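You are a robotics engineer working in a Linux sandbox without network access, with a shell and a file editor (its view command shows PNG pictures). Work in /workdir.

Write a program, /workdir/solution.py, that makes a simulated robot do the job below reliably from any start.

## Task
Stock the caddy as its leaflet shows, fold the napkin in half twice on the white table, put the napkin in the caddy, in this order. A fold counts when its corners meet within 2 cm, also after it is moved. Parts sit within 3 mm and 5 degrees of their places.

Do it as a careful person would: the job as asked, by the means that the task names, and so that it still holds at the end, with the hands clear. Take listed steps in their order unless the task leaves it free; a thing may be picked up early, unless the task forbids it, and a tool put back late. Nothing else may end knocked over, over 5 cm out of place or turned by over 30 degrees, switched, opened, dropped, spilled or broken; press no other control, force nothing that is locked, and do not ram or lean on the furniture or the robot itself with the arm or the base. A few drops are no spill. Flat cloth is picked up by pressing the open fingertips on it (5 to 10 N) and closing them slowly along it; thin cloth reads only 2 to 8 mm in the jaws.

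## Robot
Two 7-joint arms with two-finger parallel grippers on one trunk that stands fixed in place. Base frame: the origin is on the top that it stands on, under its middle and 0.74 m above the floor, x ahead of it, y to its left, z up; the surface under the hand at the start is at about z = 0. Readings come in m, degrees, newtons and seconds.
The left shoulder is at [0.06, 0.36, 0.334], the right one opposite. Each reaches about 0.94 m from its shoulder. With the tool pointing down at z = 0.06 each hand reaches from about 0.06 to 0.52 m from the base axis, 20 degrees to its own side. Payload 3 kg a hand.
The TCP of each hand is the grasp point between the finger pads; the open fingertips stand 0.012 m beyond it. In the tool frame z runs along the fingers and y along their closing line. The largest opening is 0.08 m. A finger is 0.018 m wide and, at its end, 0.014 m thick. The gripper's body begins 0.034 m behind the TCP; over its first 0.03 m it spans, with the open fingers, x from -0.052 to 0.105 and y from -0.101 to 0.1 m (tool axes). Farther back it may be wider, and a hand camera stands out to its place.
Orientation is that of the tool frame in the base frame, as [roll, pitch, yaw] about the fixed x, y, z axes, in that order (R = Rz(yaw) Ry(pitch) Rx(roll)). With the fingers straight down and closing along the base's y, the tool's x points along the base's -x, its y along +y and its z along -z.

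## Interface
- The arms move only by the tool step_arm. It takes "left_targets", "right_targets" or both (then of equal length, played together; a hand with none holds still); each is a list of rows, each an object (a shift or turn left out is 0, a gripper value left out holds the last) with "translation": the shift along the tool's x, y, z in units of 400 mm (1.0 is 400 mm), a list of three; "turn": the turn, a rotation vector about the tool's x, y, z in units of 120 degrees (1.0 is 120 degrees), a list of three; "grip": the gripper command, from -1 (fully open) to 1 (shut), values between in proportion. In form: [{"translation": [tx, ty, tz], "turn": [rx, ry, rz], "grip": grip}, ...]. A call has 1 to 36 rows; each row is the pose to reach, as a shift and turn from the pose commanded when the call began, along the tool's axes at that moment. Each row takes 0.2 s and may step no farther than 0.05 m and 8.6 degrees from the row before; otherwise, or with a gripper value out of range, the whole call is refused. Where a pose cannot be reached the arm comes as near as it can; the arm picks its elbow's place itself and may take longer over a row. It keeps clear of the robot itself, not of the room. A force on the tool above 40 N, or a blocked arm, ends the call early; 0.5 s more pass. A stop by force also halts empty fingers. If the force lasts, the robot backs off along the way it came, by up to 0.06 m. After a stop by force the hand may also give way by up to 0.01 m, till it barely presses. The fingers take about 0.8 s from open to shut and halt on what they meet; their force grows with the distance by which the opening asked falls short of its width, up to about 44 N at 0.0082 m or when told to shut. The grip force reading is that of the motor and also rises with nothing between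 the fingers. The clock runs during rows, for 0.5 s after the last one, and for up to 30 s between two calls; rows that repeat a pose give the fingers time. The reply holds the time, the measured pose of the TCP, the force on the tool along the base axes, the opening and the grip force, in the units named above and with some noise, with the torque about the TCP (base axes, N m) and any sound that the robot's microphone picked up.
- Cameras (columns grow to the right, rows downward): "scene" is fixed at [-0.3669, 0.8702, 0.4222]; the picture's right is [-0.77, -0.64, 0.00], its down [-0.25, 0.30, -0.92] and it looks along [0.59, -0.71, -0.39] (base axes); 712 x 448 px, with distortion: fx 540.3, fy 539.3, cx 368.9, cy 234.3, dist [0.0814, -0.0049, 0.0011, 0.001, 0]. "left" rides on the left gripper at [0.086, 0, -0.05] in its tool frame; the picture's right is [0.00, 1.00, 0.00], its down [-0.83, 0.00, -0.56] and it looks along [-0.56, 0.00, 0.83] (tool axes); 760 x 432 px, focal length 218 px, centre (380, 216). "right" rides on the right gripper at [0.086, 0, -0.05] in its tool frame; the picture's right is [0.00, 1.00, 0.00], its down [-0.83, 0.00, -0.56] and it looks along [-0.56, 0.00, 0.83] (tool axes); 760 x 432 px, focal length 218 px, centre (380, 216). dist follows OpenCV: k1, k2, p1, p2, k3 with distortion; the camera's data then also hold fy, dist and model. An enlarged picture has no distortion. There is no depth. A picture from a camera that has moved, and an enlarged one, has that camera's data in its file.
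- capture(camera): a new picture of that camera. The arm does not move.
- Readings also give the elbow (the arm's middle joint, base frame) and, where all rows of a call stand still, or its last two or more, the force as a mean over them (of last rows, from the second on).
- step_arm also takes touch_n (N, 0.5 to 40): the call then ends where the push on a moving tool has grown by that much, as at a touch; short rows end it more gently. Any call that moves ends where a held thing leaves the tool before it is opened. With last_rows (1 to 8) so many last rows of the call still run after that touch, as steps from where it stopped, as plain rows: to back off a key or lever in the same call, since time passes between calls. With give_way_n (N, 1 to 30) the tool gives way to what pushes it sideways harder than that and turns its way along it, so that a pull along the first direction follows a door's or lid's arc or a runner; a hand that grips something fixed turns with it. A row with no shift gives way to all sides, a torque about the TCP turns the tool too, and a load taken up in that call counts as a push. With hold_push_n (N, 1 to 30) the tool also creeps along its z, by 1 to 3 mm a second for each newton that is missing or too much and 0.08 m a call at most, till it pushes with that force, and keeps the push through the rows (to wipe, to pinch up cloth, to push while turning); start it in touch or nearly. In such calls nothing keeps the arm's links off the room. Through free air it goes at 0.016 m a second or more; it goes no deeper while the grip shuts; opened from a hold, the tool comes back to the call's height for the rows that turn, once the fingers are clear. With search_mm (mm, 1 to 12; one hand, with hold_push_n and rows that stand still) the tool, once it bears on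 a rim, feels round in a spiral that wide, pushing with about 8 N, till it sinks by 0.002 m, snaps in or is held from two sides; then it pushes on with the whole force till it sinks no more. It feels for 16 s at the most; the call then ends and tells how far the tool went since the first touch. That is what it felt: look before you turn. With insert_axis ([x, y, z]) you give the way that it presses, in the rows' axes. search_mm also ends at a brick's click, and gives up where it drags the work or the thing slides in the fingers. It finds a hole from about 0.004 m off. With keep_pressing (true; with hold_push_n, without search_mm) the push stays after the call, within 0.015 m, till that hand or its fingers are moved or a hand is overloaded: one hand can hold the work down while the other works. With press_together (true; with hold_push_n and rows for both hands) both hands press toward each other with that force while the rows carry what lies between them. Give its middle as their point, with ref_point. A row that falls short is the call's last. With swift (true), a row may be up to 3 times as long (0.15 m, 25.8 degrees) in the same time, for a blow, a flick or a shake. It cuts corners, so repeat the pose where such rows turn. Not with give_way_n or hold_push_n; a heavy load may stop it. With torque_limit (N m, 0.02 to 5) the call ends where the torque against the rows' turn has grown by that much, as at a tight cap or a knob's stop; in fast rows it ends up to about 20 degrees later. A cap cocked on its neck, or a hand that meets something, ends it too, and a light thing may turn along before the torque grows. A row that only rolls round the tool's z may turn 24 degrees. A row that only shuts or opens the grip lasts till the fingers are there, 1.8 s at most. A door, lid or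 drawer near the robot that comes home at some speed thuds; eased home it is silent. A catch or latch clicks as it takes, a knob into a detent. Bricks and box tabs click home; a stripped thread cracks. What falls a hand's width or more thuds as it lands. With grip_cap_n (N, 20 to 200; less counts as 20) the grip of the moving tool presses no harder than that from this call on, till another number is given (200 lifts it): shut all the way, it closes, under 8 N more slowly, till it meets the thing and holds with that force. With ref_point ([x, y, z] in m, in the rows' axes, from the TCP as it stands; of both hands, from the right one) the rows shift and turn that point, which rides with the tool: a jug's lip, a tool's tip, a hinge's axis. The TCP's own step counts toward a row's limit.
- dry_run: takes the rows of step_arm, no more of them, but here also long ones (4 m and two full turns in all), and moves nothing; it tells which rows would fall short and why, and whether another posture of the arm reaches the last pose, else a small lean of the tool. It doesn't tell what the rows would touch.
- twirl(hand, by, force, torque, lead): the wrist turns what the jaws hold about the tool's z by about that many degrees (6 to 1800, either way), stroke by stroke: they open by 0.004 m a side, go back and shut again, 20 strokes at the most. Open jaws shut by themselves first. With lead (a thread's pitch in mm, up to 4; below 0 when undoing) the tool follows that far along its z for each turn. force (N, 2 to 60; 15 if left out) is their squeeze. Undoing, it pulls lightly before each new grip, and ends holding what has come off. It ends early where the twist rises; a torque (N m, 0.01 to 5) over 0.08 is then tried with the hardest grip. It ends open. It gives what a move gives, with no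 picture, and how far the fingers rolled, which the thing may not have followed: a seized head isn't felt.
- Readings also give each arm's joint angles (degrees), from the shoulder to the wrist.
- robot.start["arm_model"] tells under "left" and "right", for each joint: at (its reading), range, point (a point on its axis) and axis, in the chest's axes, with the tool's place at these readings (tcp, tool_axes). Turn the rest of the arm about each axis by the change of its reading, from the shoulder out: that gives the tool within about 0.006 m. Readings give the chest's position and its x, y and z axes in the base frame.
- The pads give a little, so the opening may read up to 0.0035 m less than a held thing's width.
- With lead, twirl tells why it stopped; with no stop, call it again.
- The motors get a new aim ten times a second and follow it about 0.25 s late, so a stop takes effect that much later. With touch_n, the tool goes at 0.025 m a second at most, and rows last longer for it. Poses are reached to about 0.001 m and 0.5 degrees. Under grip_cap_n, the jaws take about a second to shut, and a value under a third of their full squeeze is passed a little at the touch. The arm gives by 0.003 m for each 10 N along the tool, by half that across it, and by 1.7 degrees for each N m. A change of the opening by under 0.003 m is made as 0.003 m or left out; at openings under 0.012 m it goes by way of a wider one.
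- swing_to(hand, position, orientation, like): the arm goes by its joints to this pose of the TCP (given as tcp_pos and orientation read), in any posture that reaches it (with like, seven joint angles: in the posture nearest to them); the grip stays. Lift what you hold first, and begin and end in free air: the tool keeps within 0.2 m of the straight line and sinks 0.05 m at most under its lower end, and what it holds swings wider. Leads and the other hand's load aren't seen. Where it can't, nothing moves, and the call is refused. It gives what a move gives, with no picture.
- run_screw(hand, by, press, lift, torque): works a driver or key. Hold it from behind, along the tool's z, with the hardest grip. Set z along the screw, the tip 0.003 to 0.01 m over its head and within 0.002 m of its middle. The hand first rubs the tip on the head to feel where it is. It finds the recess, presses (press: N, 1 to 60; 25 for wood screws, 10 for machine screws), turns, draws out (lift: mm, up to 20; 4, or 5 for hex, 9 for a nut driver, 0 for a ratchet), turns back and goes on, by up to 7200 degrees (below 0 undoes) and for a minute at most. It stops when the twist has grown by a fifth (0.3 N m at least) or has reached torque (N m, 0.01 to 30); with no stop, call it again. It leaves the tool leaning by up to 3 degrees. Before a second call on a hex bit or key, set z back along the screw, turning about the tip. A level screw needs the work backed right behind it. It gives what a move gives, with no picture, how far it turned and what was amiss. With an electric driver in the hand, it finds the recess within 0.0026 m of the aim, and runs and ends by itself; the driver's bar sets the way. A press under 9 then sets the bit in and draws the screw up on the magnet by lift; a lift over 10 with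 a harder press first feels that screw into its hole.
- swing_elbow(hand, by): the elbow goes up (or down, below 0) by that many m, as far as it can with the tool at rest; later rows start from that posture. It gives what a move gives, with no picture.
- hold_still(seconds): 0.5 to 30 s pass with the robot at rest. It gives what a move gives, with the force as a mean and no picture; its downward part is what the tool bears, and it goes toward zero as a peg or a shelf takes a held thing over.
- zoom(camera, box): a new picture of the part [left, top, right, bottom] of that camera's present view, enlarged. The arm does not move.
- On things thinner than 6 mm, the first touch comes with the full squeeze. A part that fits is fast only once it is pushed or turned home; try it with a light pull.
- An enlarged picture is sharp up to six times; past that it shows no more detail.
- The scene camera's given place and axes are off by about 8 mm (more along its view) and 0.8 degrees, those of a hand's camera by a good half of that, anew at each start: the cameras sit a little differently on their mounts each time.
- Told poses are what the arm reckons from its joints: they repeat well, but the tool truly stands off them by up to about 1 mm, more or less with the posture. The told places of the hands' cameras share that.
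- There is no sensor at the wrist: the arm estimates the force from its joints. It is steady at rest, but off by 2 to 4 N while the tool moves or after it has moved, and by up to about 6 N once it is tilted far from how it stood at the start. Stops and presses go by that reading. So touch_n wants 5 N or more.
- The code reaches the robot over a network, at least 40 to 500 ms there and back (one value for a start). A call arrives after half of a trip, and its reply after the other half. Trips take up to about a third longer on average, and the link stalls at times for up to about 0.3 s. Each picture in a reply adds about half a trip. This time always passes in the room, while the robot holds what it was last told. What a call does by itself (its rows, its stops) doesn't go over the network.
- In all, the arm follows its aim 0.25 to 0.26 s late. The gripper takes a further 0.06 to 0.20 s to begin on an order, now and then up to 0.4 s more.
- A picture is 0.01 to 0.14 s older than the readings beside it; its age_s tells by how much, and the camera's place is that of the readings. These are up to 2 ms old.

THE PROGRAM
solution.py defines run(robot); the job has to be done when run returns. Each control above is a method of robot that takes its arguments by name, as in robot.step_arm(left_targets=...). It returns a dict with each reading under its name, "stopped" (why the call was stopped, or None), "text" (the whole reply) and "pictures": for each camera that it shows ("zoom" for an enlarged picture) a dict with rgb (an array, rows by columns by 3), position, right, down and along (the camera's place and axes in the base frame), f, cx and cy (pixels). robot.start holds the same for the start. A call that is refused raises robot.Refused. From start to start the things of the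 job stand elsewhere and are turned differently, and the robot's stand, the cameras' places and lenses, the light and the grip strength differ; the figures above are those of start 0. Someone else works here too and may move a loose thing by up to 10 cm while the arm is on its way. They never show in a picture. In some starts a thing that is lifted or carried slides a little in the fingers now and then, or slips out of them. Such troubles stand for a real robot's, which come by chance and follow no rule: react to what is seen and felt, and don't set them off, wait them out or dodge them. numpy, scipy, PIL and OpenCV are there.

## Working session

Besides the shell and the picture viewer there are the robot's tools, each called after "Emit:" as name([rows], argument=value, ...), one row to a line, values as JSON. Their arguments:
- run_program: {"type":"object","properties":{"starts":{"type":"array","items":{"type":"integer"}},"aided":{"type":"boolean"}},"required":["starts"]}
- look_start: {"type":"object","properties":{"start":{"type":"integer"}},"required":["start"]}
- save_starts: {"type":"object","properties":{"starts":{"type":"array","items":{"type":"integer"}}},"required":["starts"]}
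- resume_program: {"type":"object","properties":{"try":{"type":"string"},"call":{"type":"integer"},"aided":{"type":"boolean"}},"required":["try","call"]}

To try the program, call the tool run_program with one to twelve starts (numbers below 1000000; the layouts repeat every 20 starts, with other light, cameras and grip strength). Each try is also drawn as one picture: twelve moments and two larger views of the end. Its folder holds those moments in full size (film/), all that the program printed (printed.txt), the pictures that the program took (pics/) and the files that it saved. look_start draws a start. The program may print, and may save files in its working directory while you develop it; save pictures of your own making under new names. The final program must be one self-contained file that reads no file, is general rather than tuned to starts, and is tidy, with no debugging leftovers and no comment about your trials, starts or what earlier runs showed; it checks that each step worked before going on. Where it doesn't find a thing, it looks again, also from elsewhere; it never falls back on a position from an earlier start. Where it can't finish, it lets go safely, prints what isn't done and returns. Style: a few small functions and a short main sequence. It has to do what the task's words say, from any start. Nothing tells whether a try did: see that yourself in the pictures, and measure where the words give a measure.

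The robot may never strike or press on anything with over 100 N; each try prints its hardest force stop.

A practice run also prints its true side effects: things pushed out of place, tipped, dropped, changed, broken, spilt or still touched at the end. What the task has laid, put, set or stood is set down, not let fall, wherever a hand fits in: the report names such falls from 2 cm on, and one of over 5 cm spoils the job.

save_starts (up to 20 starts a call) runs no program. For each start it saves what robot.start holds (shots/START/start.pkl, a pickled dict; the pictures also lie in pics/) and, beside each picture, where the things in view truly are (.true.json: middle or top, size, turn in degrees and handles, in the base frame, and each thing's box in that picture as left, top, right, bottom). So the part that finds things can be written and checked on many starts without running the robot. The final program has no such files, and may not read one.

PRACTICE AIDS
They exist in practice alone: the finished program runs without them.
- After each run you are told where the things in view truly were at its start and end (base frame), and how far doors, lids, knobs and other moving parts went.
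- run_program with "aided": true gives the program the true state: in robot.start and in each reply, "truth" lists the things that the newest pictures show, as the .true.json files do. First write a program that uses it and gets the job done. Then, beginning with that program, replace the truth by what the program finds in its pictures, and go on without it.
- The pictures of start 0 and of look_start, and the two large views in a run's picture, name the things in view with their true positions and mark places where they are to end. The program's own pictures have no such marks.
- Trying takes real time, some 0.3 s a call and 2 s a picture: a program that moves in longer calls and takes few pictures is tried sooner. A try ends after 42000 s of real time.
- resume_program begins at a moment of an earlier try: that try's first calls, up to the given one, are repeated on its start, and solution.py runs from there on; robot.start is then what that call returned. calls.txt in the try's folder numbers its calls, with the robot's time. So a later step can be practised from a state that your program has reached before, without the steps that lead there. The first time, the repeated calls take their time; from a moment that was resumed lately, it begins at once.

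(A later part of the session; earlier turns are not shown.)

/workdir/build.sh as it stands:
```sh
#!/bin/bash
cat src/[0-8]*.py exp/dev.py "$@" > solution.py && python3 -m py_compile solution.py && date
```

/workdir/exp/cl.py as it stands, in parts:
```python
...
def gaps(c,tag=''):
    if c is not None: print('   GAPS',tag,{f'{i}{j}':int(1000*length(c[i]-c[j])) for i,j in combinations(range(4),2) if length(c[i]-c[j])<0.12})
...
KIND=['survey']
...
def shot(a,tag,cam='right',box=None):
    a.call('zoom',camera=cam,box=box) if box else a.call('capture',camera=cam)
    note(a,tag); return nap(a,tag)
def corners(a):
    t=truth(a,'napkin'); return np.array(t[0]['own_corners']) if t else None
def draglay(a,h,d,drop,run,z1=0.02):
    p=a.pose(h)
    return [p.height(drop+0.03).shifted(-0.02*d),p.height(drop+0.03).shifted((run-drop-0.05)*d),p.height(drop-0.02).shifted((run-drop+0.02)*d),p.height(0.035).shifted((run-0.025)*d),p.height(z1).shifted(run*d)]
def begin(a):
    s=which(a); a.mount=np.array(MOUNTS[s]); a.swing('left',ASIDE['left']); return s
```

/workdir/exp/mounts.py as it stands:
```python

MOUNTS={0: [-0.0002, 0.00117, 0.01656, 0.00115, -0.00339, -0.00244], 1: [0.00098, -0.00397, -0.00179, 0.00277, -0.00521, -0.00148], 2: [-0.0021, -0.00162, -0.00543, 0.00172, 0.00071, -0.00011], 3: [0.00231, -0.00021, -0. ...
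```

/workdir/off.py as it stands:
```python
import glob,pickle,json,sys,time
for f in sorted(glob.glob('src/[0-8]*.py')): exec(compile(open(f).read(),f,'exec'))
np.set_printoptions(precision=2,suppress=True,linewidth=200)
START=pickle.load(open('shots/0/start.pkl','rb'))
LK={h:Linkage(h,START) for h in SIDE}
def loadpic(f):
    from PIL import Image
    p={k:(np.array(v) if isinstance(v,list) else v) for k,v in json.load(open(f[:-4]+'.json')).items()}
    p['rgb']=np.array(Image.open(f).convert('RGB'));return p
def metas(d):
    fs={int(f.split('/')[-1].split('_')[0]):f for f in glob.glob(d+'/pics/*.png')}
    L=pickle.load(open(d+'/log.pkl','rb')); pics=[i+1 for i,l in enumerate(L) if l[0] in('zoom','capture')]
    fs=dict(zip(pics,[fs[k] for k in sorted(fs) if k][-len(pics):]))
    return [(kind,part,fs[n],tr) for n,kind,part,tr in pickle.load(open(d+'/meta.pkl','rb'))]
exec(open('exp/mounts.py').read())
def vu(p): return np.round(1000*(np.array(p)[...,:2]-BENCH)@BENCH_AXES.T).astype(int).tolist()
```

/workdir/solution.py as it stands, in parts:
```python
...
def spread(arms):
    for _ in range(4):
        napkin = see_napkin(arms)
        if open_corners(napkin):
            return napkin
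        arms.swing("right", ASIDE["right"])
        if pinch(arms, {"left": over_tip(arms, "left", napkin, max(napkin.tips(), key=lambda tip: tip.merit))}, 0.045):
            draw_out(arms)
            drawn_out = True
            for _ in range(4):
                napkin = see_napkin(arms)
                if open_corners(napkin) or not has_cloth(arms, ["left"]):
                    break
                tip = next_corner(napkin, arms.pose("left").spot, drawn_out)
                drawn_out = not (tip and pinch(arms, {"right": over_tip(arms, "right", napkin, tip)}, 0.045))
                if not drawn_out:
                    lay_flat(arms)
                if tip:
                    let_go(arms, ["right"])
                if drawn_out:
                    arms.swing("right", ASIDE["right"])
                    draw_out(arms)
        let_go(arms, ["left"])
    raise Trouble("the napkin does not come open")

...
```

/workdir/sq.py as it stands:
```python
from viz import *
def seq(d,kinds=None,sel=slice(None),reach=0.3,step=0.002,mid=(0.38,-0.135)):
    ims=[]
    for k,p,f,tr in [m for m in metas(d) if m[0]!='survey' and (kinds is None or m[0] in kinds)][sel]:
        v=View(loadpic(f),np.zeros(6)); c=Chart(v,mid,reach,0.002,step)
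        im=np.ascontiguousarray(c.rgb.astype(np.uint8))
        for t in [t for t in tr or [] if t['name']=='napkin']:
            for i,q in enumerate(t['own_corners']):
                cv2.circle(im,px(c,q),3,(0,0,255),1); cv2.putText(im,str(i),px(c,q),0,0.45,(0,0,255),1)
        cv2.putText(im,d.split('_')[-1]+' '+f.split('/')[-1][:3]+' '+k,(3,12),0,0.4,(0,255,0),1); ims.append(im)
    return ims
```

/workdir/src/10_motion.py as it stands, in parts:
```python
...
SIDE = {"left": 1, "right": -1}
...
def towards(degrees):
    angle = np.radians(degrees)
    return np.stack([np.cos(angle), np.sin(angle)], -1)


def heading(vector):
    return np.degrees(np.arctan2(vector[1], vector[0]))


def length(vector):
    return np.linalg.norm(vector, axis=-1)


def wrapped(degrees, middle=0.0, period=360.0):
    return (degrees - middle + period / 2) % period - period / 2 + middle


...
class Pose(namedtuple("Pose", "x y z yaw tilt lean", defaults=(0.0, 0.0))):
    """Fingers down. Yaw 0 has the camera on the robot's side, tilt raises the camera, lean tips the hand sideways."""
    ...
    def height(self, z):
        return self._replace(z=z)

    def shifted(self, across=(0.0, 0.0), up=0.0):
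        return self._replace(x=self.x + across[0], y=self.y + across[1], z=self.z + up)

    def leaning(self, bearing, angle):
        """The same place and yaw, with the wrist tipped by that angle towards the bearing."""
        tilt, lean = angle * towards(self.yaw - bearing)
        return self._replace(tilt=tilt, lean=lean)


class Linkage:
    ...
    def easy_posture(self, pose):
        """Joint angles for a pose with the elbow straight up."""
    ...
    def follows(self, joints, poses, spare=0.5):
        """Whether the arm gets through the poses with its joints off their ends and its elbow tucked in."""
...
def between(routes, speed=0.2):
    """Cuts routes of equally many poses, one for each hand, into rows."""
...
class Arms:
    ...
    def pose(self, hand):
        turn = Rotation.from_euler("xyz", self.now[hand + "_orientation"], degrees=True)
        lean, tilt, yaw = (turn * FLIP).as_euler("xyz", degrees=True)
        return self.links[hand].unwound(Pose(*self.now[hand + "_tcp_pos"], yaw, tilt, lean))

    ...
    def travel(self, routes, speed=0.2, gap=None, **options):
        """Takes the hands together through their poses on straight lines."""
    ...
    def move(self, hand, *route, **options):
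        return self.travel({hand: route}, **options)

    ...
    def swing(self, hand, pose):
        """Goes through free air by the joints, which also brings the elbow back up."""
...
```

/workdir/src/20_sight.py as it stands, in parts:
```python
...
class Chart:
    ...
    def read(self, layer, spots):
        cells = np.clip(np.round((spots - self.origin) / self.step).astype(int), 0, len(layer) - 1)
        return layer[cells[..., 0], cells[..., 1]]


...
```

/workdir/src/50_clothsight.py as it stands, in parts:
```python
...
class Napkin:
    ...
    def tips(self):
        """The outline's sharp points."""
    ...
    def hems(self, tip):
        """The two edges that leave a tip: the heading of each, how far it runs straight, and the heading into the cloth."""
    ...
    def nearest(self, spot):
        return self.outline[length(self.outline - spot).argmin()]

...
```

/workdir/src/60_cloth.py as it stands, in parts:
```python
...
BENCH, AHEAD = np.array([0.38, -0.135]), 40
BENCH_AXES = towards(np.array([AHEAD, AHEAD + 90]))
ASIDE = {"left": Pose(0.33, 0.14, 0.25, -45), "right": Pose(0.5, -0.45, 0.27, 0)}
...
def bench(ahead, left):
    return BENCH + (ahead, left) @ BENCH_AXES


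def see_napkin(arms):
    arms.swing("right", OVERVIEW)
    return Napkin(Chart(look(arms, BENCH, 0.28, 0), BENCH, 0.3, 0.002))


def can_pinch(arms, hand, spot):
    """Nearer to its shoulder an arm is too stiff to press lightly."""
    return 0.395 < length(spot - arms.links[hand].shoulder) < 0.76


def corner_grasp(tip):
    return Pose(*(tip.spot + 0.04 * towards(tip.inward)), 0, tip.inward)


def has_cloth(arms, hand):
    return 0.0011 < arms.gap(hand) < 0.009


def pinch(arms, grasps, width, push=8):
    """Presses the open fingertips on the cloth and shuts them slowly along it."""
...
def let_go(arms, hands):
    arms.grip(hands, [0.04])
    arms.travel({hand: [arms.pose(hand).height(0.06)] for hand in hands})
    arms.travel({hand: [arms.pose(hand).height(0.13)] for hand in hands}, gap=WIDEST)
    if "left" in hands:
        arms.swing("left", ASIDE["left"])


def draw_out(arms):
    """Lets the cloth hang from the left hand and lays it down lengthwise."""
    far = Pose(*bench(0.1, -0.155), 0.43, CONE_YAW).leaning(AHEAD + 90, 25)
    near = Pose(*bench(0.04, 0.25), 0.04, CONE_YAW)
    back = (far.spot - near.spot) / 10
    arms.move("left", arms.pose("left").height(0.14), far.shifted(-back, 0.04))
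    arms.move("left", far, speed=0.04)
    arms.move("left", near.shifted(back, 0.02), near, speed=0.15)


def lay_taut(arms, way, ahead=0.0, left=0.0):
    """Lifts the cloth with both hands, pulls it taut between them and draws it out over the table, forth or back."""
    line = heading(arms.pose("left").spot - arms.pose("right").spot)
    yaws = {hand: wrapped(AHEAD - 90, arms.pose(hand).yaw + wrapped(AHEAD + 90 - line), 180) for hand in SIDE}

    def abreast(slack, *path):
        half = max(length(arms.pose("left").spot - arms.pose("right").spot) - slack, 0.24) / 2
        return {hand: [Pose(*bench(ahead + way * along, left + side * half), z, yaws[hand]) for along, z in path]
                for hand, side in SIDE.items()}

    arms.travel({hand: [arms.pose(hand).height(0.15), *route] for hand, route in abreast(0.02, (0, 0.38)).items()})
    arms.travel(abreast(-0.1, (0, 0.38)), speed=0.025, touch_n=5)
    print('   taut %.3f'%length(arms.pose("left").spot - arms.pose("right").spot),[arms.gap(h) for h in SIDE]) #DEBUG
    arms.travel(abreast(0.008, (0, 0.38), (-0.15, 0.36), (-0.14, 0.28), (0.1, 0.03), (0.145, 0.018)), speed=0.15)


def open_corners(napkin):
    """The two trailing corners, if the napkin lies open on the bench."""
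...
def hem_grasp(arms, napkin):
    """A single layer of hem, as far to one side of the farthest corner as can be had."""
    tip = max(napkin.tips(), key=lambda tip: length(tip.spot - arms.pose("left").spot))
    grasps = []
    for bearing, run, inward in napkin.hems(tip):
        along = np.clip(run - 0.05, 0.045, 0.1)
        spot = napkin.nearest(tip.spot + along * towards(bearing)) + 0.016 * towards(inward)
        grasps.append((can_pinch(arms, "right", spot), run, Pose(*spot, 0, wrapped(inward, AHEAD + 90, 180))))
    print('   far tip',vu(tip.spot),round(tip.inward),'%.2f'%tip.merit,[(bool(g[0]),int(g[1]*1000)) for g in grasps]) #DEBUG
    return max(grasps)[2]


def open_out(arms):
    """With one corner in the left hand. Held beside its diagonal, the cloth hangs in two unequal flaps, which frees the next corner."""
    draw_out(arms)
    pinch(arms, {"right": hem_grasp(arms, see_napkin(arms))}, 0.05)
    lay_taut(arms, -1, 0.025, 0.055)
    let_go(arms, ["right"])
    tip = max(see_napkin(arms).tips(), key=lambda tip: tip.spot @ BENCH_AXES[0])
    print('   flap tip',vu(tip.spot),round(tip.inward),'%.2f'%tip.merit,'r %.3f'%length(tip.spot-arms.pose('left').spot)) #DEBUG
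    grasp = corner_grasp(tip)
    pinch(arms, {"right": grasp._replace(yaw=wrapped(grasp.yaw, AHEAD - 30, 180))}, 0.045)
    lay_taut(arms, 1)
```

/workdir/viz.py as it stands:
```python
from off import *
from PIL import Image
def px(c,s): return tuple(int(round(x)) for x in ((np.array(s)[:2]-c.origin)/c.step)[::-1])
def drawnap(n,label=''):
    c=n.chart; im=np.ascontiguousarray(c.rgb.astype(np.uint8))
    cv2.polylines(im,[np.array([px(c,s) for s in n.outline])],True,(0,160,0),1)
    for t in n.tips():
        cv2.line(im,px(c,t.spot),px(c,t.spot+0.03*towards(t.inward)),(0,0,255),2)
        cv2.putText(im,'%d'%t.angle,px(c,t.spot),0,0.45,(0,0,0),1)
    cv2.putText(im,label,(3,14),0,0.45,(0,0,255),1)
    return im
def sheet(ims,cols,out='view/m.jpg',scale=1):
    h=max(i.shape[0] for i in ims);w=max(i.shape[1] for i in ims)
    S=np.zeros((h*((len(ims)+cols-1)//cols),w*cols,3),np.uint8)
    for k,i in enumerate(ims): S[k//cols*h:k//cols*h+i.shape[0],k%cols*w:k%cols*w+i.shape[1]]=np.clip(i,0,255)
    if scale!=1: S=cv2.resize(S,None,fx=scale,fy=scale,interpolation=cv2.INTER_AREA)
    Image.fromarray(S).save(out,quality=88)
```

View /workdir/view/m.jpg

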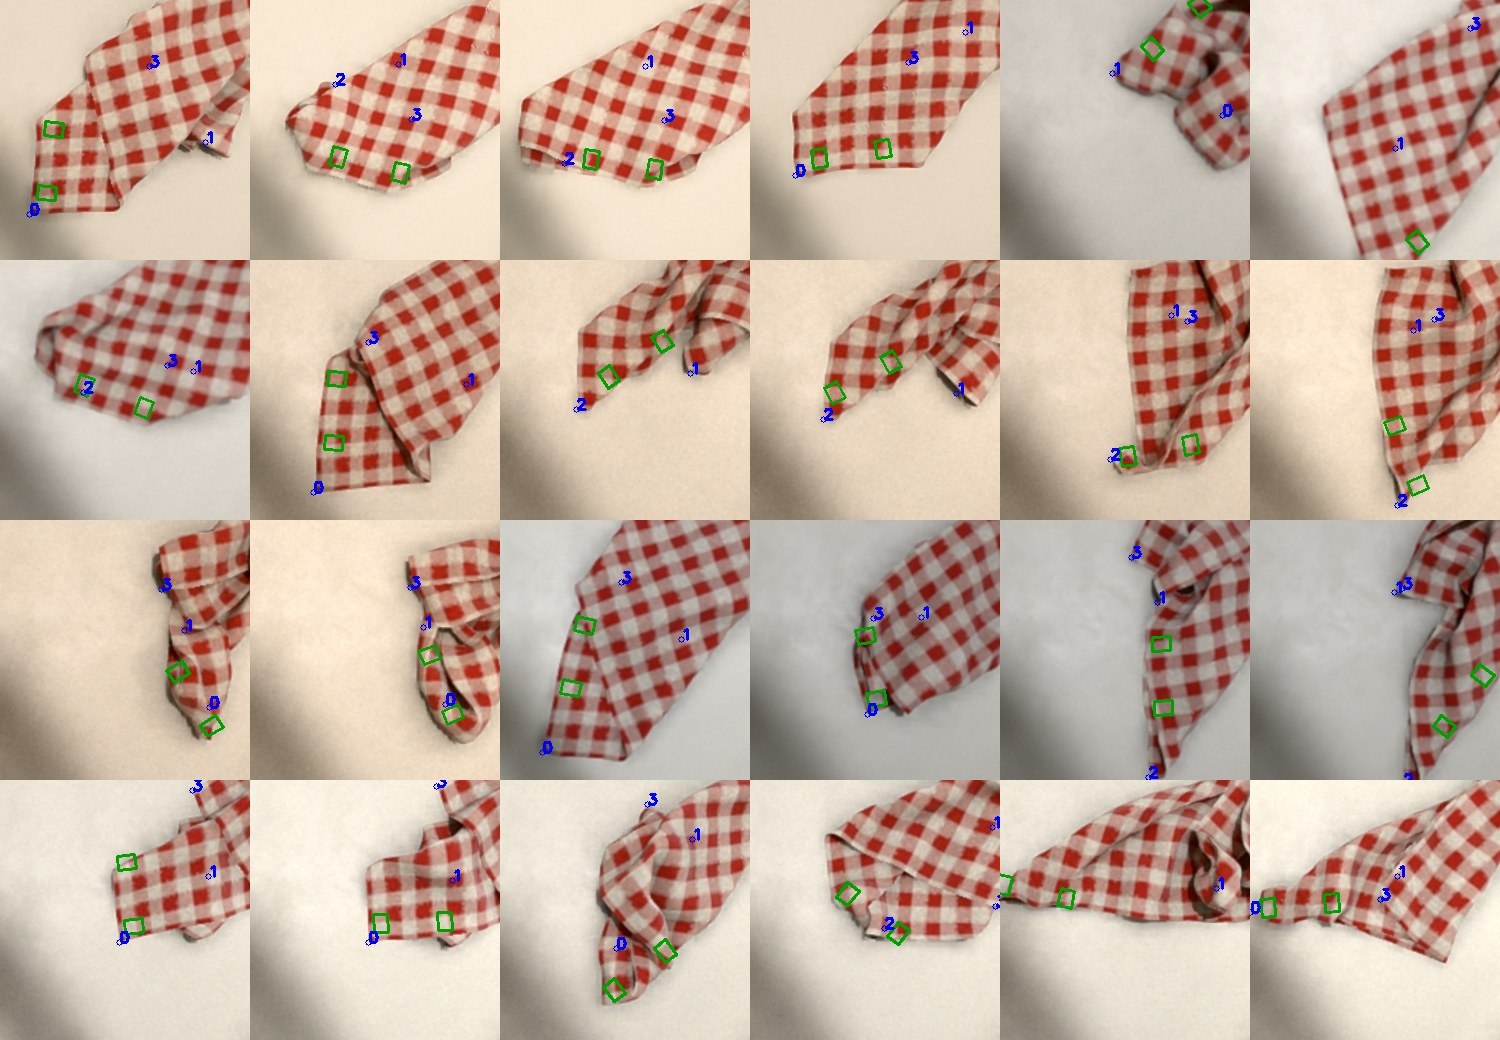

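```bash
cd /workdir && python3 - <<'E'
s=open('src/60_cloth.py').read()
a=s.index('def draw_out'); b=s.index('def lay_taut')
s=s[:a]+'''def draw_out(arms):
    """Lets the cloth hang from the left hand and trails its lowest corner over the table."""
    far = Pose(*bench(0.075, -0.17), 0.485, CONE_YAW).leaning(AHEAD + 90, 25)
    arms.move("left", arms.pose("left").shifted(up=0.12), far.shifted(0.015 * BENCH_AXES[1]))
    arms.move("left", far, speed=0.01)
    arms.move("left", Pose(*bench(0.06, 0.07), CONE_Z + 0.02, CONE_YAW), Pose(*bench(0.055, 0.17), CONE_Z, CONE_YAW), speed=0.13)


'''+s[b:]
s=s.replace('''tip = max(napkin.tips(), key=lambda tip: length(tip.spot - arms.pose("left").spot))''','''tip = min(napkin.tips(), key=lambda tip: tip.spot @ BENCH_AXES[1])''')
s=s.replace('wrapped(inward, AHEAD + 90, 180)','wrapped(inward, AHEAD, 180)').replace('wrapped(grasp.yaw, AHEAD - 30, 180)','wrapped(grasp.yaw, AHEAD, 180)')
s=s.replace('run - 0.05, 0.045, 0.1','run - 0.047, 0.05, 0.1')
s=s.replace('''    line = heading(arms.pose("left").spot - arms.pose("right").spot)
    yaws = {hand: wrapped(AHEAD - 90, arms.pose(hand).yaw + wrapped(AHEAD + 90 - line), 180) for hand in SIDE}
''','''    line = heading(arms.pose("left").spot - arms.pose("right").spot)
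    yaws = {"left": AHEAD - 90, "right": wrapped(AHEAD - 90, arms.pose("right").yaw + wrapped(AHEAD + 90 - line), 180)}
''')
s=s.replace('''half = max(length(arms.pose("left").spot - arms.pose("right").spot) - slack, 0.24) / 2''','''half = max(length(arms.pose("left").place - arms.pose("right").place) - slack, 0.2) / 2''')
s=s.replace('''[arms.pose(hand).height(0.15), *route] for hand, route in abreast(0.02,''','''[arms.pose(hand).shifted(up=0.1), *route] for hand, route in abreast(0.02,''').replace('abreast(-0.1,','abreast(-0.17,')
s=s.replace('''    grasp = corner_grasp(tip)
''','''    grasp = corner_grasp(tip)
    if HEM:
        bearing, _, inward = list(napkin.hems(tip))[1]
        grasp = Pose(*(napkin.nearest(tip.spot + 0.042 * towards(bearing)) + 0.016 * towards(inward)), 0, inward - 12)
''').replace('''    tip = max(see_napkin(arms).tips(), key''','''    napkin = see_napkin(arms)
    tip = max(napkin.tips(), key''')
open('src/60_cloth.py','w').write(s)
E
cat > exp/fold.py <<'E'
def folds(a,n,w1,w2,off):
    print('PARAM',w1,w2,off)
    q=open_corners(n); y=heading(q['left']-q['right']); U,V=towards(y),towards(y-90)
    print('   corners',vu(q['left']),vu(q['right']))
    g={h:Pose(*(n.nearest(q[h]+0.165*V)-SIDE[h]*0.022*U),0,y-180) for h in ('right','left')}
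    pinch(a,g,w1); shot(a,'pinch1')
    a.travel({h:draglay(a,h,V,0.175-w1/2,0.135-w1/2) for h in SIDE},speed=0.12)
    let_go(a,list(SIDE))
    KIND[0]='fold1'; n=see_napkin(a); gaps(corners(a),'1')
    m,size,ang=cv2.minAreaRect(np.float32(n.outline)); y=wrapped(ang,y,90); U,V=towards(y),towards(y-90)
    print('   rect',vu(m),np.round(size,3),round(y))
    pinch(a,{'right':Pose(*(m-off*V),0,y-90)},w2); shot(a,'pinch2')
    r=draglay(a,'right',U,0.18-w2/2,0.06,0.024)
    a.move('right',*r[:2],speed=0.12); shot(a,'hang','scene',[330,80,530,206])
    a.move('right',*r[2:],speed=0.12); shot(a,'laid')
    let_go(a,['right'])
    KIND[0]='fold2'; n=see_napkin(a); gaps(corners(a),'2')
E
cat > exp/e15.py <<'E'
def main(a):
    global CONE_YAW,CONE_Z,HEM,CAP
    CAP=190
    s=begin(a); KIND[0]='spread'
    CONE_Z=(0.28,0.21)[s%2]; HEM=s//2%2; CONE_YAW=(-50,-110)[s//4]
    print('CONE',CONE_Z,CONE_YAW,'HEM',HEM)
    for k in range(4):
        try:
            if not has_cloth(a,'left'):
                n=see_napkin(a); a.swing('right',ASIDE['right'])
                t=max((t for t in n.tips() if can_pinch(a,'left',corner_grasp(t).spot)),key=lambda t:t.merit)
                pinch(a,{'left':corner_grasp(t)},0.045)
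            open_out(a)
            let_go(a,['right'])
            if open_corners(see_napkin(a)):
                let_go(a,['left']); n=see_napkin(a); CAP=a.now['time_s']+70
                return folds(a,n,(0.05,0.07)[s%2],*((0.07,0),(0.07,0.03),(0.07,0.05),(0.055,0.03))[s//2%4])
        except Trouble as e:
            print('TROUBLE',e)
            if KIND[0]!='spread': return
            let_go(a,[h for h in SIDE if a.pose(h).z<0.1 and (h=='right' or not has_cloth(a,h))] or ['right'])
        if a.now['time_s']>125: return
        a.swing('right',ASIDE['right'])
E
python3 - <<'E'
s=open('/workdir/src/60_cloth.py').read()
s=s.replace("[arms.pose(hand).height(0.06)]","[arms.pose(hand).shifted(up=0.04)]").replace("[arms.pose(hand).height(0.13)] for hand in hands}, gap","[arms.pose(hand).shifted(up=0.07)] for hand in hands}, gap")
open('/workdir/src/60_cloth.py','w').write(s)
E
./build.sh exp/mounts.py exp/cl.py exp/fold.py exp/e15.py
python3 - <<'E'
from off import *
L=LK['left']
for yaw in(-50,-110):
  g=Pose(*bench(.046,-.065),0.014,-155); far=Pose(*bench(0.075,-0.17),0.485,yaw).leaning(130,25)
  r=[g,g.shifted(up=.12),far,Pose(*bench(0.06,0.07),.3,yaw),Pose(*bench(0.055,0.17),.28,yaw),Pose(*bench(0.055,0.17),.38,yaw)]+[Pose(*bench(0.025-a,0.055+u),z,-50) for a,u,z in((0,.14,.38),(0,.23,.38),(0,.19,.38),(-.15,.19,.36),(-.14,.19,.28),(.1,.19,.03),(.145,.19,.018))]
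  print([L.follows(L.easy_posture(g),between([r[:k]])[0]) for k in range(2,len(r)+1)])
L=LK['right']
for y0,yaw in((-5,-50),(85,130)):
  g=Pose(*bench(.03,0),0.014,y0)
  r=[g,g.shifted(up=.1)]+[Pose(*bench(0.025-a,0.055-u),z,yaw) for a,u,z in((0,.14,.38),(0,.23,.38),(0,.18,.38),(-.15,.18,.36),(-.14,.18,.28),(.1,.18,.03),(.145,.18,.018),(.145,.18,.13))]
  print([L.follows(L.easy_posture(g),between([r[:k]])[0]) for k in range(2,len(r)+1)])
E
```

```text
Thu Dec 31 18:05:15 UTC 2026
[True, True, True, True, True, True, True, True, True, True, True, True]
[True, True, True, True, True, True, True, True, True, True, True, True]
[True, True, True, True, True, True, True, True, True]
[True, True, True, True, True, True, True, True, True]
```

Emit:
run_program(starts=[0,1,2,3,4,5,6,7], aided=true)

```text
start 0: the program ran to its end; ended at 58 s after 22 calls; force stops 0; side effects: tc napkin is still touched; picture: runs/018_start0/film.png
truly, at the start (base frame, m): white salt shaker middle [0.402, -0.447, 0.04], turned 90.0 degrees; black pepper shaker middle [0.402, -0.52, 0.04], turned 90.0 degrees; hot sauce bottle middle [0.402, -0.593, 0.064], turned -90.0 degrees; honey pot middle [0.328, -0.56, 0.031], turned 90.0 degrees; honey pot lid middle [0.328, -0.48, 0.021], turned 90.0 degrees; steel shaker cap middle [0.254, -0.447, 0.014], turned 90.0 degrees; steel shaker cap middle [0.254, -0.52, 0.014], turned 90.0 degrees; black sauce cap middle [0.254, -0.593, 0.015], turned 90.0 degrees; napkin middle [0.411, -0.239, 0.024], its own corners [[0.364, -0.354, 0.004], [0.411, -0.261, 0.001], [0.502, -0.132, 0.001], [0.342, -0.228, 0.006]], 22% lying open; white table top [0.365, -0.085, 0.0], turned -90.0 degrees; caddy top [0.328, -0.52, 0.006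], turned -90.0 degrees; wooden table caddy middle [0.357, -0.52, 0.011], turned -90.0 degrees; leaflet middle [0.659, 0.196, 0.133], turned -97.0 degrees
truly, at the end (base frame, m): white salt shaker middle [0.402, -0.447, 0.04], turned 90.0 degrees; black pepper shaker middle [0.402, -0.52, 0.04], turned 90.0 degrees; hot sauce bottle middle [0.402, -0.593, 0.064], turned -90.0 degrees; honey pot middle [0.328, -0.56, 0.031], turned 90.0 degrees; honey pot lid middle [0.328, -0.48, 0.021], turned 90.0 degrees; steel shaker cap middle [0.254, -0.447, 0.014], turned 90.0 degrees; steel shaker cap middle [0.254, -0.52, 0.014], turned 90.0 degrees; black sauce cap middle [0.254, -0.593, 0.015], turned 90.0 degrees; napkin middle [0.3, -0.158, 0.004], its own corners [[0.388, -0.299, 0.001], [0.413, -0.092, 0.001], [0.106, -0.001, 0.003], [0.399, -0.098, 0.001]], 41% lying open; white table top [0.365, -0.085, 0.0], turned -90.0 degrees; caddy top [0.328, -0.52, 0.006], turned -90.0 degrees; wooden table caddy middle [0.357, -0.52, 0.011], turned -90.0 degrees; folded beige shorts middle [0.346, 0.325, 0.024], turned -89.0 degrees; folded grey shorts middle [0.338, 0.322, 0.008], turned -91.0 degrees; blue shorts middle [0.334, 0.352, 0.04], its own corners (two of the hem, then the upper outer ends) [[0.391, 0.168, 0.034], [0.407, 0.186, 0.042], [0.487, 0.3, 0.033], [0.487, 0.289, 0.042]], the middle of its top edge [0.495, 0.48, 0.048], 33% lying open

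start 1: the program ran to its end; ended at 126 s after 49 calls; force stops 0; side effects: tc napkin is still touched; picture: runs/018_start1/film.png
truly, at the start (base frame, m): white salt shaker middle [0.402, -0.447, 0.04], turned 90.0 degrees; black pepper shaker middle [0.402, -0.52, 0.04], turned 90.0 degrees; hot sauce bottle middle [0.402, -0.593, 0.064], turned -90.0 degrees; honey pot middle [0.328, -0.56, 0.031], turned 90.0 degrees; honey pot lid middle [0.328, -0.48, 0.021], turned 90.0 degrees; steel shaker cap middle [0.254, -0.447, 0.014], turned 90.0 degrees; steel shaker cap middle [0.254, -0.52, 0.014], turned 90.0 degrees; black sauce cap middle [0.254, -0.593, 0.015], turned 90.0 degrees; napkin middle [0.411, -0.239, 0.024], its own corners [[0.364, -0.354, 0.004], [0.411, -0.261, 0.001], [0.502, -0.132, 0.001], [0.342, -0.228, 0.006]], 22% lying open; white table top [0.365, -0.085, 0.0], turned -90.0 degrees; caddy top [0.328, -0.52, 0.006], turned -90.0 degrees; wooden table caddy middle [0.357, -0.52, 0.011], turned -90.0 degrees; leaflet middle [0.632, 0.268, 0.133], turned -95.0 degrees
truly, at the end (base frame, m): white salt shaker middle [0.402, -0.447, 0.04], turned 90.0 degrees; black pepper shaker middle [0.402, -0.52, 0.04], turned 90.0 degrees; hot sauce bottle middle [0.402, -0.593, 0.064], turned -90.0 degrees; honey pot middle [0.328, -0.56, 0.031], turned 90.0 degrees; honey pot lid middle [0.328, -0.48, 0.021], turned 90.0 degrees; steel shaker cap middle [0.254, -0.447, 0.014], turned 90.0 degrees; steel shaker cap middle [0.254, -0.52, 0.014], turned 90.0 degrees; black sauce cap middle [0.254, -0.593, 0.015], turned 90.0 degrees; napkin middle [0.298, -0.182, 0.008], its own corners [[0.447, -0.281, 0.001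], [0.407, -0.142, 0.001], [0.123, -0.014, 0.01], [0.387, -0.212, 0.002]], 37% lying open; white table top [0.365, -0.085, 0.0], turned -90.0 degrees; caddy top [0.328, -0.52, 0.006], turned -90.0 degrees; folded beige shorts middle [0.346, 0.325, 0.024], turned -89.0 degrees; folded grey shorts middle [0.338, 0.322, 0.008], turned -91.0 degrees; blue shorts middle [0.334, 0.352, 0.04], its own corners (two of the hem, then the upper outer ends) [[0.391, 0.168, 0.034], [0.407, 0.186, 0.042], [0.487, 0.3, 0.033], [0.487, 0.289, 0.042]], the middle of its top edge [0.495, 0.48, 0.048], 33% lying open

start 2: the program ran to its end; ended at 137 s after 52 calls; force stops 0; side effects: tc napkin is still touched; picture: runs/018_start2/film.png
truly, at the start (base frame, m): white salt shaker middle [0.402, -0.447, 0.04], turned 90.0 degrees; black pepper shaker middle [0.402, -0.52, 0.04], turned 90.0 degrees; hot sauce bottle middle [0.402, -0.593, 0.064], turned -90.0 degrees; honey pot middle [0.328, -0.56, 0.031], turned 90.0 degrees; honey pot lid middle [0.328, -0.48, 0.021], turned 90.0 degrees; steel shaker cap middle [0.254, -0.447, 0.014], turned 90.0 degrees; steel shaker cap middle [0.254, -0.52, 0.014], turned 90.0 degrees; black sauce cap middle [0.254, -0.593, 0.015], turned 90.0 degrees; napkin middle [0.411, -0.239, 0.024], its own corners [[0.364, -0.354, 0.004], [0.411, -0.261, 0.001], [0.502, -0.132, 0.001], [0.342, -0.228, 0.006]], 22% lying open; white table top [0.365, -0.085, 0.0], turned -90.0 degrees; caddy top [0.328, -0.52, 0.006], turned -90.0 degrees; wooden table caddy middle [0.357, -0.52, 0.011], turned -90.0 degrees; leaflet middle [0.632, 0.228, 0.133], turned -94.0 degrees
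truly, at the end (base frame, m): white salt shaker middle [0.402, -0.447, 0.04], turned 90.0 degrees; black pepper shaker middle [0.402, -0.52, 0.04], turned 90.0 degrees; hot sauce bottle middle [0.402, -0.593, 0.064], turned -90.0 degrees; honey pot middle [0.328, -0.56, 0.031], turned 90.0 degrees; honey pot lid middle [0.328, -0.48, 0.021], turned 90.0 degrees; steel shaker cap middle [0.254, -0.447, 0.014], turned 90.0 degrees; steel shaker cap middle [0.254, -0.52, 0.014], turned 90.0 degrees; black sauce cap middle [0.254, -0.593, 0.015], turned 90.0 degrees; napkin middle [0.275, 0.02, 0.173], its own corners [[0.254, 0.024, 0.001], [0.252, 0.063, 0.089], [0.231, 0.073, 0.364], [0.275, 0.064, 0.103]], 11% lying open; white table top [0.365, -0.085, 0.0], turned -90.0 degrees; caddy top [0.328, -0.52, 0.006], turned -90.0 degrees

start 3: the program ran to its end; ended at 138 s after 48 calls; force stops 0; side effects: tc napkin is still touched; picture: runs/018_start3/film.png
truly, at the start (base frame, m): white salt shaker middle [0.402, -0.447, 0.04], turned 90.0 degrees; black pepper shaker middle [0.402, -0.52, 0.04], turned 90.0 degrees; hot sauce bottle middle [0.402, -0.593, 0.064], turned -90.0 degrees; honey pot middle [0.328, -0.56, 0.031], turned 90.0 degrees; honey pot lid middle [0.328, -0.48, 0.021], turned 90.0 degrees; steel shaker cap middle [0.254, -0.447, 0.014], turned 90.0 degrees; steel shaker cap middle [0.254, -0.52, 0.014], turned 90.0 degrees; black sauce cap middle [0.254, -0.593, 0.015], turned 90.0 degrees; napkin middle [0.411, -0.239, 0.024], its own corners [[0.363, -0.354, 0.004], [0.411, -0.261, 0.001], [0.502, -0.132, 0.001], [0.342, -0.228, 0.006]], 22% lying open; white table top [0.365, -0.085, 0.0], turned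 -90.0 degrees; caddy top [0.328, -0.52, 0.006], turned -90.0 degrees; wooden table caddy middle [0.357, -0.52, 0.011], turned -90.0 degrees; leaflet middle [0.643, 0.222, 0.133], turned -90.0 degrees
truly, at the end (base frame, m): white salt shaker middle [0.402, -0.447, 0.04], turned 90.0 degrees; black pepper shaker middle [0.402, -0.52, 0.04], turned 90.0 degrees; hot sauce bottle middle [0.402, -0.593, 0.064], turned -90.0 degrees; honey pot middle [0.328, -0.56, 0.031], turned 90.0 degrees; honey pot lid middle [0.328, -0.48, 0.021], turned 90.0 degrees; steel shaker cap middle [0.254, -0.447, 0.014], turned 90.0 degrees; steel shaker cap middle [0.254, -0.52, 0.014], turned 90.0 degrees; black sauce cap middle [0.254, -0.593, 0.015], turned 90.0 degrees; napkin middle [0.306, -0.177, 0.006], its own corners [[0.493, -0.219, 0.004], [0.398, -0.163, 0.001], [0.12, -0.021, 0.008], [0.389, -0.202, 0.001]], 33% lying open; white table top [0.365, -0.085, 0.0], turned -90.0 degrees; caddy top [0.328, -0.52, 0.006], turned -90.0 degrees; wooden table caddy middle [0.357, -0.52, 0.011], turned -90.0 degrees; folded beige shorts middle [0.346, 0.325, 0.024], turned -89.0 degrees; folded grey shorts middle [0.338, 0.322, 0.008], turned -91.0 degrees; blue shorts middle [0.334, 0.352, 0.04], its own corners (two of the hem, then the upper outer ends) [[0.391, 0.168, 0.034], [0.407, 0.186, 0.042], [0.487, 0.3, 0.033], [0.487, 0.289, 0.042]], the middle of its top edge [0.495, 0.479, 0.048], 33% lying open

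start 4: the program ran to its end; ended at 131 s after 54 calls; force stops 0; side effects: tc napkin is still touched; picture: runs/018_start4/film.png
truly, at the start (base frame, m): white salt shaker middle [0.402, -0.447, 0.04], turned 90.0 degrees; black pepper shaker middle [0.402, -0.52, 0.04], turned 90.0 degrees; hot sauce bottle middle [0.402, -0.593, 0.064], turned -90.0 degrees; honey pot middle [0.328, -0.56, 0.031], turned 90.0 degrees; honey pot lid middle [0.328, -0.48, 0.021], turned 90.0 degrees; steel shaker cap middle [0.254, -0.447, 0.014], turned 90.0 degrees; steel shaker cap middle [0.254, -0.52, 0.014], turned 90.0 degrees; black sauce cap middle [0.254, -0.593, 0.015], turned 90.0 degrees; napkin middle [0.411, -0.239, 0.024], its own corners [[0.364, -0.354, 0.004], [0.411, -0.261, 0.001], [0.502, -0.132, 0.001], [0.342, -0.228, 0.006]], 22% lying open; white table top [0.365, -0.085, 0.0], turned -90.0 degrees; caddy top [0.328, -0.52, 0.006], turned -90.0 degrees; wooden table caddy middle [0.357, -0.52, 0.011], turned -90.0 degrees; leaflet middle [0.649, 0.197, 0.133], turned -92.0 degrees
truly, at the end (base frame, m): white salt shaker middle [0.402, -0.447, 0.04], turned 90.0 degrees; black pepper shaker middle [0.402, -0.52, 0.04], turned 90.0 degrees; hot sauce bottle middle [0.402, -0.593, 0.064], turned -90.0 degrees; honey pot middle [0.328, -0.56, 0.031], turned 90.0 degrees; honey pot lid middle [0.328, -0.48, 0.021], turned 90.0 degrees; steel shaker cap middle [0.254, -0.447, 0.014], turned 90.0 degrees; steel shaker cap middle [0.254, -0.52, 0.014], turned 90.0 degrees; black sauce cap middle [0.254, -0.593, 0.015], turned 90.0 degrees; napkin middle [0.293, -0.167, 0.007], its own corners [[0.367, -0.33, 0.001],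 [0.373, -0.166, 0.008], [0.134, -0.017, 0.028], [0.422, -0.049, 0.006]], 45% lying open; white table top [0.365, -0.085, 0.0], turned -90.0 degrees; caddy top [0.328, -0.52, 0.006], turned -90.0 degrees; leaflet middle [0.649, 0.197, 0.133], turned -92.0 degrees; folded beige shorts middle [0.346, 0.325, 0.024], turned -89.0 degrees; folded grey shorts middle [0.338, 0.322, 0.008], turned -91.0 degrees; blue shorts middle [0.334, 0.352, 0.04], its own corners (two of the hem, then the upper outer ends) [[0.391, 0.168, 0.034], [0.407, 0.186, 0.042], [0.487, 0.3, 0.033], [0.487, 0.289, 0.042]], the middle of its top edge [0.495, 0.48, 0.048], 33% lying open; wooden table caddy middle [0.357, -0.52, 0.011], turned -90.0 degrees

start 5: the program ran to its end; ended at 129 s after 49 calls; force stops 0; side effects: tc napkin is still touched; picture: runs/018_start5/film.png
truly, at the start (base frame, m): white salt shaker middle [0.402, -0.447, 0.04], turned 90.0 degrees; black pepper shaker middle [0.402, -0.52, 0.04], turned 90.0 degrees; hot sauce bottle middle [0.402, -0.593, 0.064], turned -90.0 degrees; honey pot middle [0.328, -0.56, 0.031], turned 90.0 degrees; honey pot lid middle [0.328, -0.48, 0.021], turned 90.0 degrees; steel shaker cap middle [0.254, -0.447, 0.014], turned 90.0 degrees; steel shaker cap middle [0.254, -0.52, 0.014], turned 90.0 degrees; black sauce cap middle [0.254, -0.593, 0.015], turned 90.0 degrees; napkin middle [0.411, -0.239, 0.024], its own corners [[0.364, -0.354, 0.004], [0.411, -0.261, 0.001], [0.502, -0.132, 0.001], [0.342, -0.228, 0.006]], 22% lying open; white table top [0.365, -0.085, 0.0], turned -90.0 degrees; caddy top [0.328, -0.52, 0.006], turned -90.0 degrees; wooden table caddy middle [0.357, -0.52, 0.011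], turned -90.0 degrees; leaflet middle [0.651, 0.173, 0.133], turned -89.0 degrees
truly, at the end (base frame, m): white salt shaker middle [0.402, -0.447, 0.04], turned 90.0 degrees; black pepper shaker middle [0.402, -0.52, 0.04], turned 90.0 degrees; hot sauce bottle middle [0.402, -0.593, 0.064], turned -90.0 degrees; honey pot middle [0.328, -0.56, 0.031], turned 90.0 degrees; honey pot lid middle [0.328, -0.48, 0.021], turned 90.0 degrees; steel shaker cap middle [0.254, -0.447, 0.014], turned 90.0 degrees; steel shaker cap middle [0.254, -0.52, 0.014], turned 90.0 degrees; black sauce cap middle [0.254, -0.593, 0.015], turned 90.0 degrees; napkin middle [0.285, -0.155, 0.005], its own corners [[0.424, -0.305, 0.012], [0.394, -0.097, 0.002], [0.122, 0.001, 0.027], [0.404, -0.092, 0.003]], 37% lying open; white table top [0.365, -0.085, 0.0], turned -90.0 degrees; caddy top [0.328, -0.52, 0.006], turned -90.0 degrees; folded beige shorts middle [0.346, 0.325, 0.024], turned -89.0 degrees; folded grey shorts middle [0.338, 0.322, 0.008], turned -91.0 degrees; blue shorts middle [0.334, 0.352, 0.04], its own corners (two of the hem, then the upper outer ends) [[0.391, 0.168, 0.034], [0.407, 0.186, 0.042], [0.487, 0.3, 0.033], [0.487, 0.289, 0.042]], the middle of its top edge [0.495, 0.48, 0.048], 33% lying open

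start 6: the program ran to its end; ended at 142 s after 55 calls; force stops 0; side effects: tc napkin is still touched; picture: runs/018_start6/film.png
truly, at the start (base frame, m): white salt shaker middle [0.402, -0.447, 0.04], turned 90.0 degrees; black pepper shaker middle [0.402, -0.52, 0.04], turned 90.0 degrees; hot sauce bottle middle [0.402, -0.593, 0.064], turned -90.0 degrees; honey pot middle [0.328, -0.56, 0.031], turned 90.0 degrees; honey pot lid middle [0.328, -0.48, 0.021], turned 90.0 degrees; steel shaker cap middle [0.254, -0.447, 0.014], turned 90.0 degrees; steel shaker cap middle [0.254, -0.52, 0.014], turned 90.0 degrees; black sauce cap middle [0.254, -0.593, 0.015], turned 90.0 degrees; napkin middle [0.411, -0.239, 0.024], its own corners [[0.364, -0.354, 0.004], [0.411, -0.261, 0.001], [0.502, -0.132, 0.001], [0.342, -0.228, 0.006]], 22% lying open; white table top [0.365, -0.085, 0.0], turned -90.0 degrees; caddy top [0.328, -0.52, 0.006], turned -90.0 degrees; wooden table caddy middle [0.357, -0.52, 0.011], turned -90.0 degrees; leaflet middle [0.67, 0.295, 0.133], turned -87.0 degrees
truly, at the end (base frame, m): white salt shaker middle [0.402, -0.447, 0.04], turned 90.0 degrees; black pepper shaker middle [0.402, -0.52, 0.04], turned 90.0 degrees; hot sauce bottle middle [0.402, -0.593, 0.064], turned -90.0 degrees; honey pot middle [0.328, -0.56, 0.031], turned 90.0 degrees; honey pot lid middle [0.328, -0.48, 0.021], turned 90.0 degrees; steel shaker cap middle [0.254, -0.447, 0.014], turned 90.0 degrees; steel shaker cap middle [0.254, -0.52, 0.014], turned 90.0 degrees; black sauce cap middle [0.254, -0.593, 0.015], turned 90.0 degrees; napkin middle [0.277, -0.156, 0.007], its own corners [[0.43, -0.29, 0.02], [0.392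, -0.111, 0.001], [0.12, 0.012, 0.01], [0.364, -0.125, 0.001]], 34% lying open; white table top [0.365, -0.085, 0.0], turned -90.0 degrees; caddy top [0.328, -0.52, 0.006], turned -90.0 degrees; folded beige shorts middle [0.346, 0.325, 0.024], turned -89.0 degrees; folded grey shorts middle [0.338, 0.322, 0.008], turned -91.0 degrees; blue shorts middle [0.334, 0.352, 0.04], its own corners (two of the hem, then the upper outer ends) [[0.391, 0.168, 0.034], [0.407, 0.186, 0.042], [0.487, 0.3, 0.033], [0.487, 0.289, 0.042]], the middle of its top edge [0.495, 0.48, 0.048], 33% lying open

start 7: the program ran to its end; ended at 154 s after 60 calls; force stops 0; side effects: tc napkin is still touched; picture: runs/018_start7/film.png
truly, at the start (base frame, m): white salt shaker middle [0.402, -0.447, 0.04], turned 90.0 degrees; black pepper shaker middle [0.402, -0.52, 0.04], turned 90.0 degrees; hot sauce bottle middle [0.402, -0.593, 0.064], turned -90.0 degrees; honey pot middle [0.328, -0.56, 0.031], turned 90.0 degrees; honey pot lid middle [0.328, -0.48, 0.021], turned 90.0 degrees; steel shaker cap middle [0.254, -0.447, 0.014], turned 90.0 degrees; steel shaker cap middle [0.254, -0.52, 0.014], turned 90.0 degrees; black sauce cap middle [0.254, -0.593, 0.015], turned 90.0 degrees; napkin middle [0.411, -0.239, 0.024], its own corners [[0.364, -0.354, 0.004], [0.411, -0.261, 0.001], [0.502, -0.132, 0.001], [0.342, -0.228, 0.006]], 22% lying open; white table top [0.365, -0.085, 0.0], turned -90.0 degrees; caddy top [0.328, -0.52, 0.006], turned -90.0 degrees; wooden table caddy middle [0.357, -0.52, 0.011], turned -90.0 degrees; leaflet middle [0.639, 0.263, 0.133], turned -93.0 degrees
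truly, at the end (base frame, m): white salt shaker middle [0.402, -0.447, 0.04], turned 90.0 degrees; black pepper shaker middle [0.402, -0.52, 0.04], turned 90.0 degrees; hot sauce bottle middle [0.402, -0.593, 0.064], turned -90.0 degrees; honey pot middle [0.328, -0.56, 0.031], turned 90.0 degrees; honey pot lid middle [0.328, -0.48, 0.021], turned 90.0 degrees; steel shaker cap middle [0.254, -0.447, 0.014], turned 90.0 degrees; steel shaker cap middle [0.254, -0.52, 0.014], turned 90.0 degrees; black sauce cap middle [0.254, -0.593, 0.015], turned 90.0 degrees; napkin middle [0.294, 0.008, 0.179], its own corners [[0.313, -0.006, 0.001], [0.355, 0.051, 0.121], [0.267, 0.053, 0.384], [0.311, 0.04, 0.106]], 11% lying open; white table top [0.365, -0.085, 0.0], turned -90.0 degrees; caddy top [0.328, -0.52, 0.006], turned -90.0 degrees
```

```bash
cd /workdir && cat > ev.sh <<'E'
#!/bin/bash
for d in runs/$1*; do echo -n "== ${d#*start} "; grep -E -v "^[. ]*$|^   T |real|${NO:-XXXX}" $d/printed.txt | sed -E "s/ +/ /g; s/[{}']//g; s/ pinch //; s/left/L/; s/right/R/; s/, /,/g; s/True/T/g; s/False/F/g; s/\(run,[0-9]+\),//; s/TROUBLE the/!/; s/ fingers did not catch the cloth/ miss/; s/ hand cannot pinch the napkin where it lies/ reach/; s/; the commanded.*//" | cut -c1-200 | tr '\n' ';' | cut -c1-${X:-700}; echo; done
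E
chmod +x ev.sh; NO="open\?" ./ev.sh 018; rm -f view/m.jpg; python3 - <<'E'
from sq import *
ims=[]
for s in range(8):
    r=seq(f'runs/018_start{s}',sel=slice(1,4),reach=0.25); ims+=r+[r[0]*0]*(3-len(r))
sheet(ims,6)
E
```

```text
== 0 CONE 0.28 -50 HEM 0;L [51,-65] -156 0.002 15.7 ; far tip [130,-79] 164 0.19 [(T,100),(T,195)]; swing refused R [ 0.45 -0.05 0.13 43.21 0. 0. ];R [106,20] 43 0.002 43.3 ; taut 0.363 [0.002,0.002];! R arm cannot make a move safely;EXC Trouble(the R arm cannot make a move safely) [(main,909),(let_go,731),(travel,178)];

== 1 CONE 0.21 -50 HEM 0;L [50,-67] -155 0.0024 16.4 ; far tip [87,-110] 109 0.40 [(T,80),(T,72)];R [84,-57] 59 0.0012 41.4 ; taut 0.398 [0.0021,0.0012]; flap tip [113,109] -130 0.26 r 0.274;R [74,102] 50 0.0 71.0 ;! R miss; far tip [24,-139] 112 0.34 [(T,144),(T,84)];R [0,-45] 65 0.0033 104.1 ; taut 0.327 [0.0021,0.003]; flap tip [15,-23] -166 0.31 r 0.274;! R hand cannotthe napkin where it lies;

== 2 CONE 0.28 -50 HEM 1;L [52,-66] -155 0.0022 18.0 ; far tip [98,-69] 135 0.32 [(T,148),(T,36)];R [38,11] 84 0.0025 43.7 ; taut 0.369 [0.0022,0.0025]; flap tip [33,26] -150 0.27 r 0.260;! R hand cannotthe napkin where it lies; far tip [-35,-73] 119 0.36 [(F,104),(T,132)];R [21,-7] -9 0.0022 93.7 ;! L arm cannot make a move safely; far tip [2,-76] 130 0.25 [(F,108),(T,88)];R [23,-29] 3 0.0022 129.6 ;! L arm cannot make a move safely;

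== 3 CONE 0.21 -50 HEM 1;L [50,-68] -155 0.0023 24.1 ; far tip [132,-69] 157 0.24 [(T,96),(T,76)];R [88,-40] 111 0.0117 48.5 ;! R miss; far tip [110,-83] 131 0.14 [(T,139),(T,152)]; swing refused R [ 0.48 -0.04 0.13 28.12 0. 0. ];R [132,8] 28 0.0106 82.1 ;! R miss; far tip [106,-82] 124 -0.06 [(T,112),(T,64)];R [54,-38] 109 0.0032 121.8 ; taut 0.322 [0.0023,0.0032];! R arm cannot make a move safely;EXC Trouble(the R arm cannot make a move safely) [(main,909),(let_go,732),(travel,178)];

== 4 CONE 0.28 -110 HEM 0;L [52,-67] -155 0.0025 23.1 ; far tip [90,-48] 159 0.13 [(T,88),(T,108)]; swing refused R [ 0.43 -0.09 0.13 51.41 0. 0. ];R [65,7] 51 0.0023 45.0 ; taut 0.411 [0.0025,0.0021]; flap tip [62,57] -147 0.25 r 0.270;R [22,61] 33 0.0 75.2 ;! R miss; far tip [-7,-47] 112 0.08 [(T,100),(T,108)];R [27,7] -5 0.004 102.7 ; taut 0.344 [0.0025,0.0038]; flap tip [76,29] -143 0.33 r 0.276;R [36,32] 37 0.0 128.1 ;! R miss;

== 5 CONE 0.21 -110 HEM 0;L [50,-67] -155 0.0023 19.9 ; far tip [81,-111] 156 0.23 [(T,72),(T,68)];R [46,-75] 94 0.0036 48.5 ; taut 0.383 [0.0023,0.0036]; flap tip [97,71] -135 0.28 r 0.277;R [58,67] 45 0.0 75.5 ;! R miss; far tip [42,-118] 116 0.22 [(T,104),(T,76)];R [12,-63] 95 0.0027 105.0 ; taut 0.384 [0.0023,0.0023]; flap tip [45,17] -151 0.22 r 0.280;! R hand cannotthe napkin where it lies;

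== 6 CONE 0.28 -110 HEM 1;L [52,-66] -154 0.0021 21.4 ; far tip [55,-81] 147 0.24 [(T,76),(T,80)];R [53,-28] 24 0.0022 53.7 ; taut 0.396 [0.0021,0.0021]; flap tip [63,31] -145 0.28 r 0.284;R [25,55] 64 0.0035 79.0 ; taut 0.222 [0.0021,0.0018]; far tip [6,-24] 121 0.04 [(F,76),(T,44)];R [39,25] -3 0.002 121.6 ; taut 0.389 [0.0021,0.002]; flap tip [24,10] -163 0.31 r 0.277;! R hand cannotthe napkin where it lies;

== 7 CONE 0.21 -110 HEM 1;L [50,-68] -155 0.0023 17.9 ; far tip [76,-118] 133 0.41 [(T,144),(T,72)];R [26,-34] 78 0.0 43.8 ;! R miss; far tip [117,-114] 107 0.14 [(T,72),(T,72)]; swing refused R [ 0.51 -0.09 0.13 23.34 0. 0. ];R [134,-50] 23 0.0021 75.8 ; taut 0.394 [0.0023,0.0021]; flap tip [71,57] -139 0.27 r 0.270;R [31,76] 72 0.0021 103.7 ; taut 0.211 [0.0023,0.0021]; far tip [53,-139] 132 0.39 [(T,128),(T,84)];R [21,-64] 71 0.0021 146.9 ;! L arm cannot make a move safely;
```

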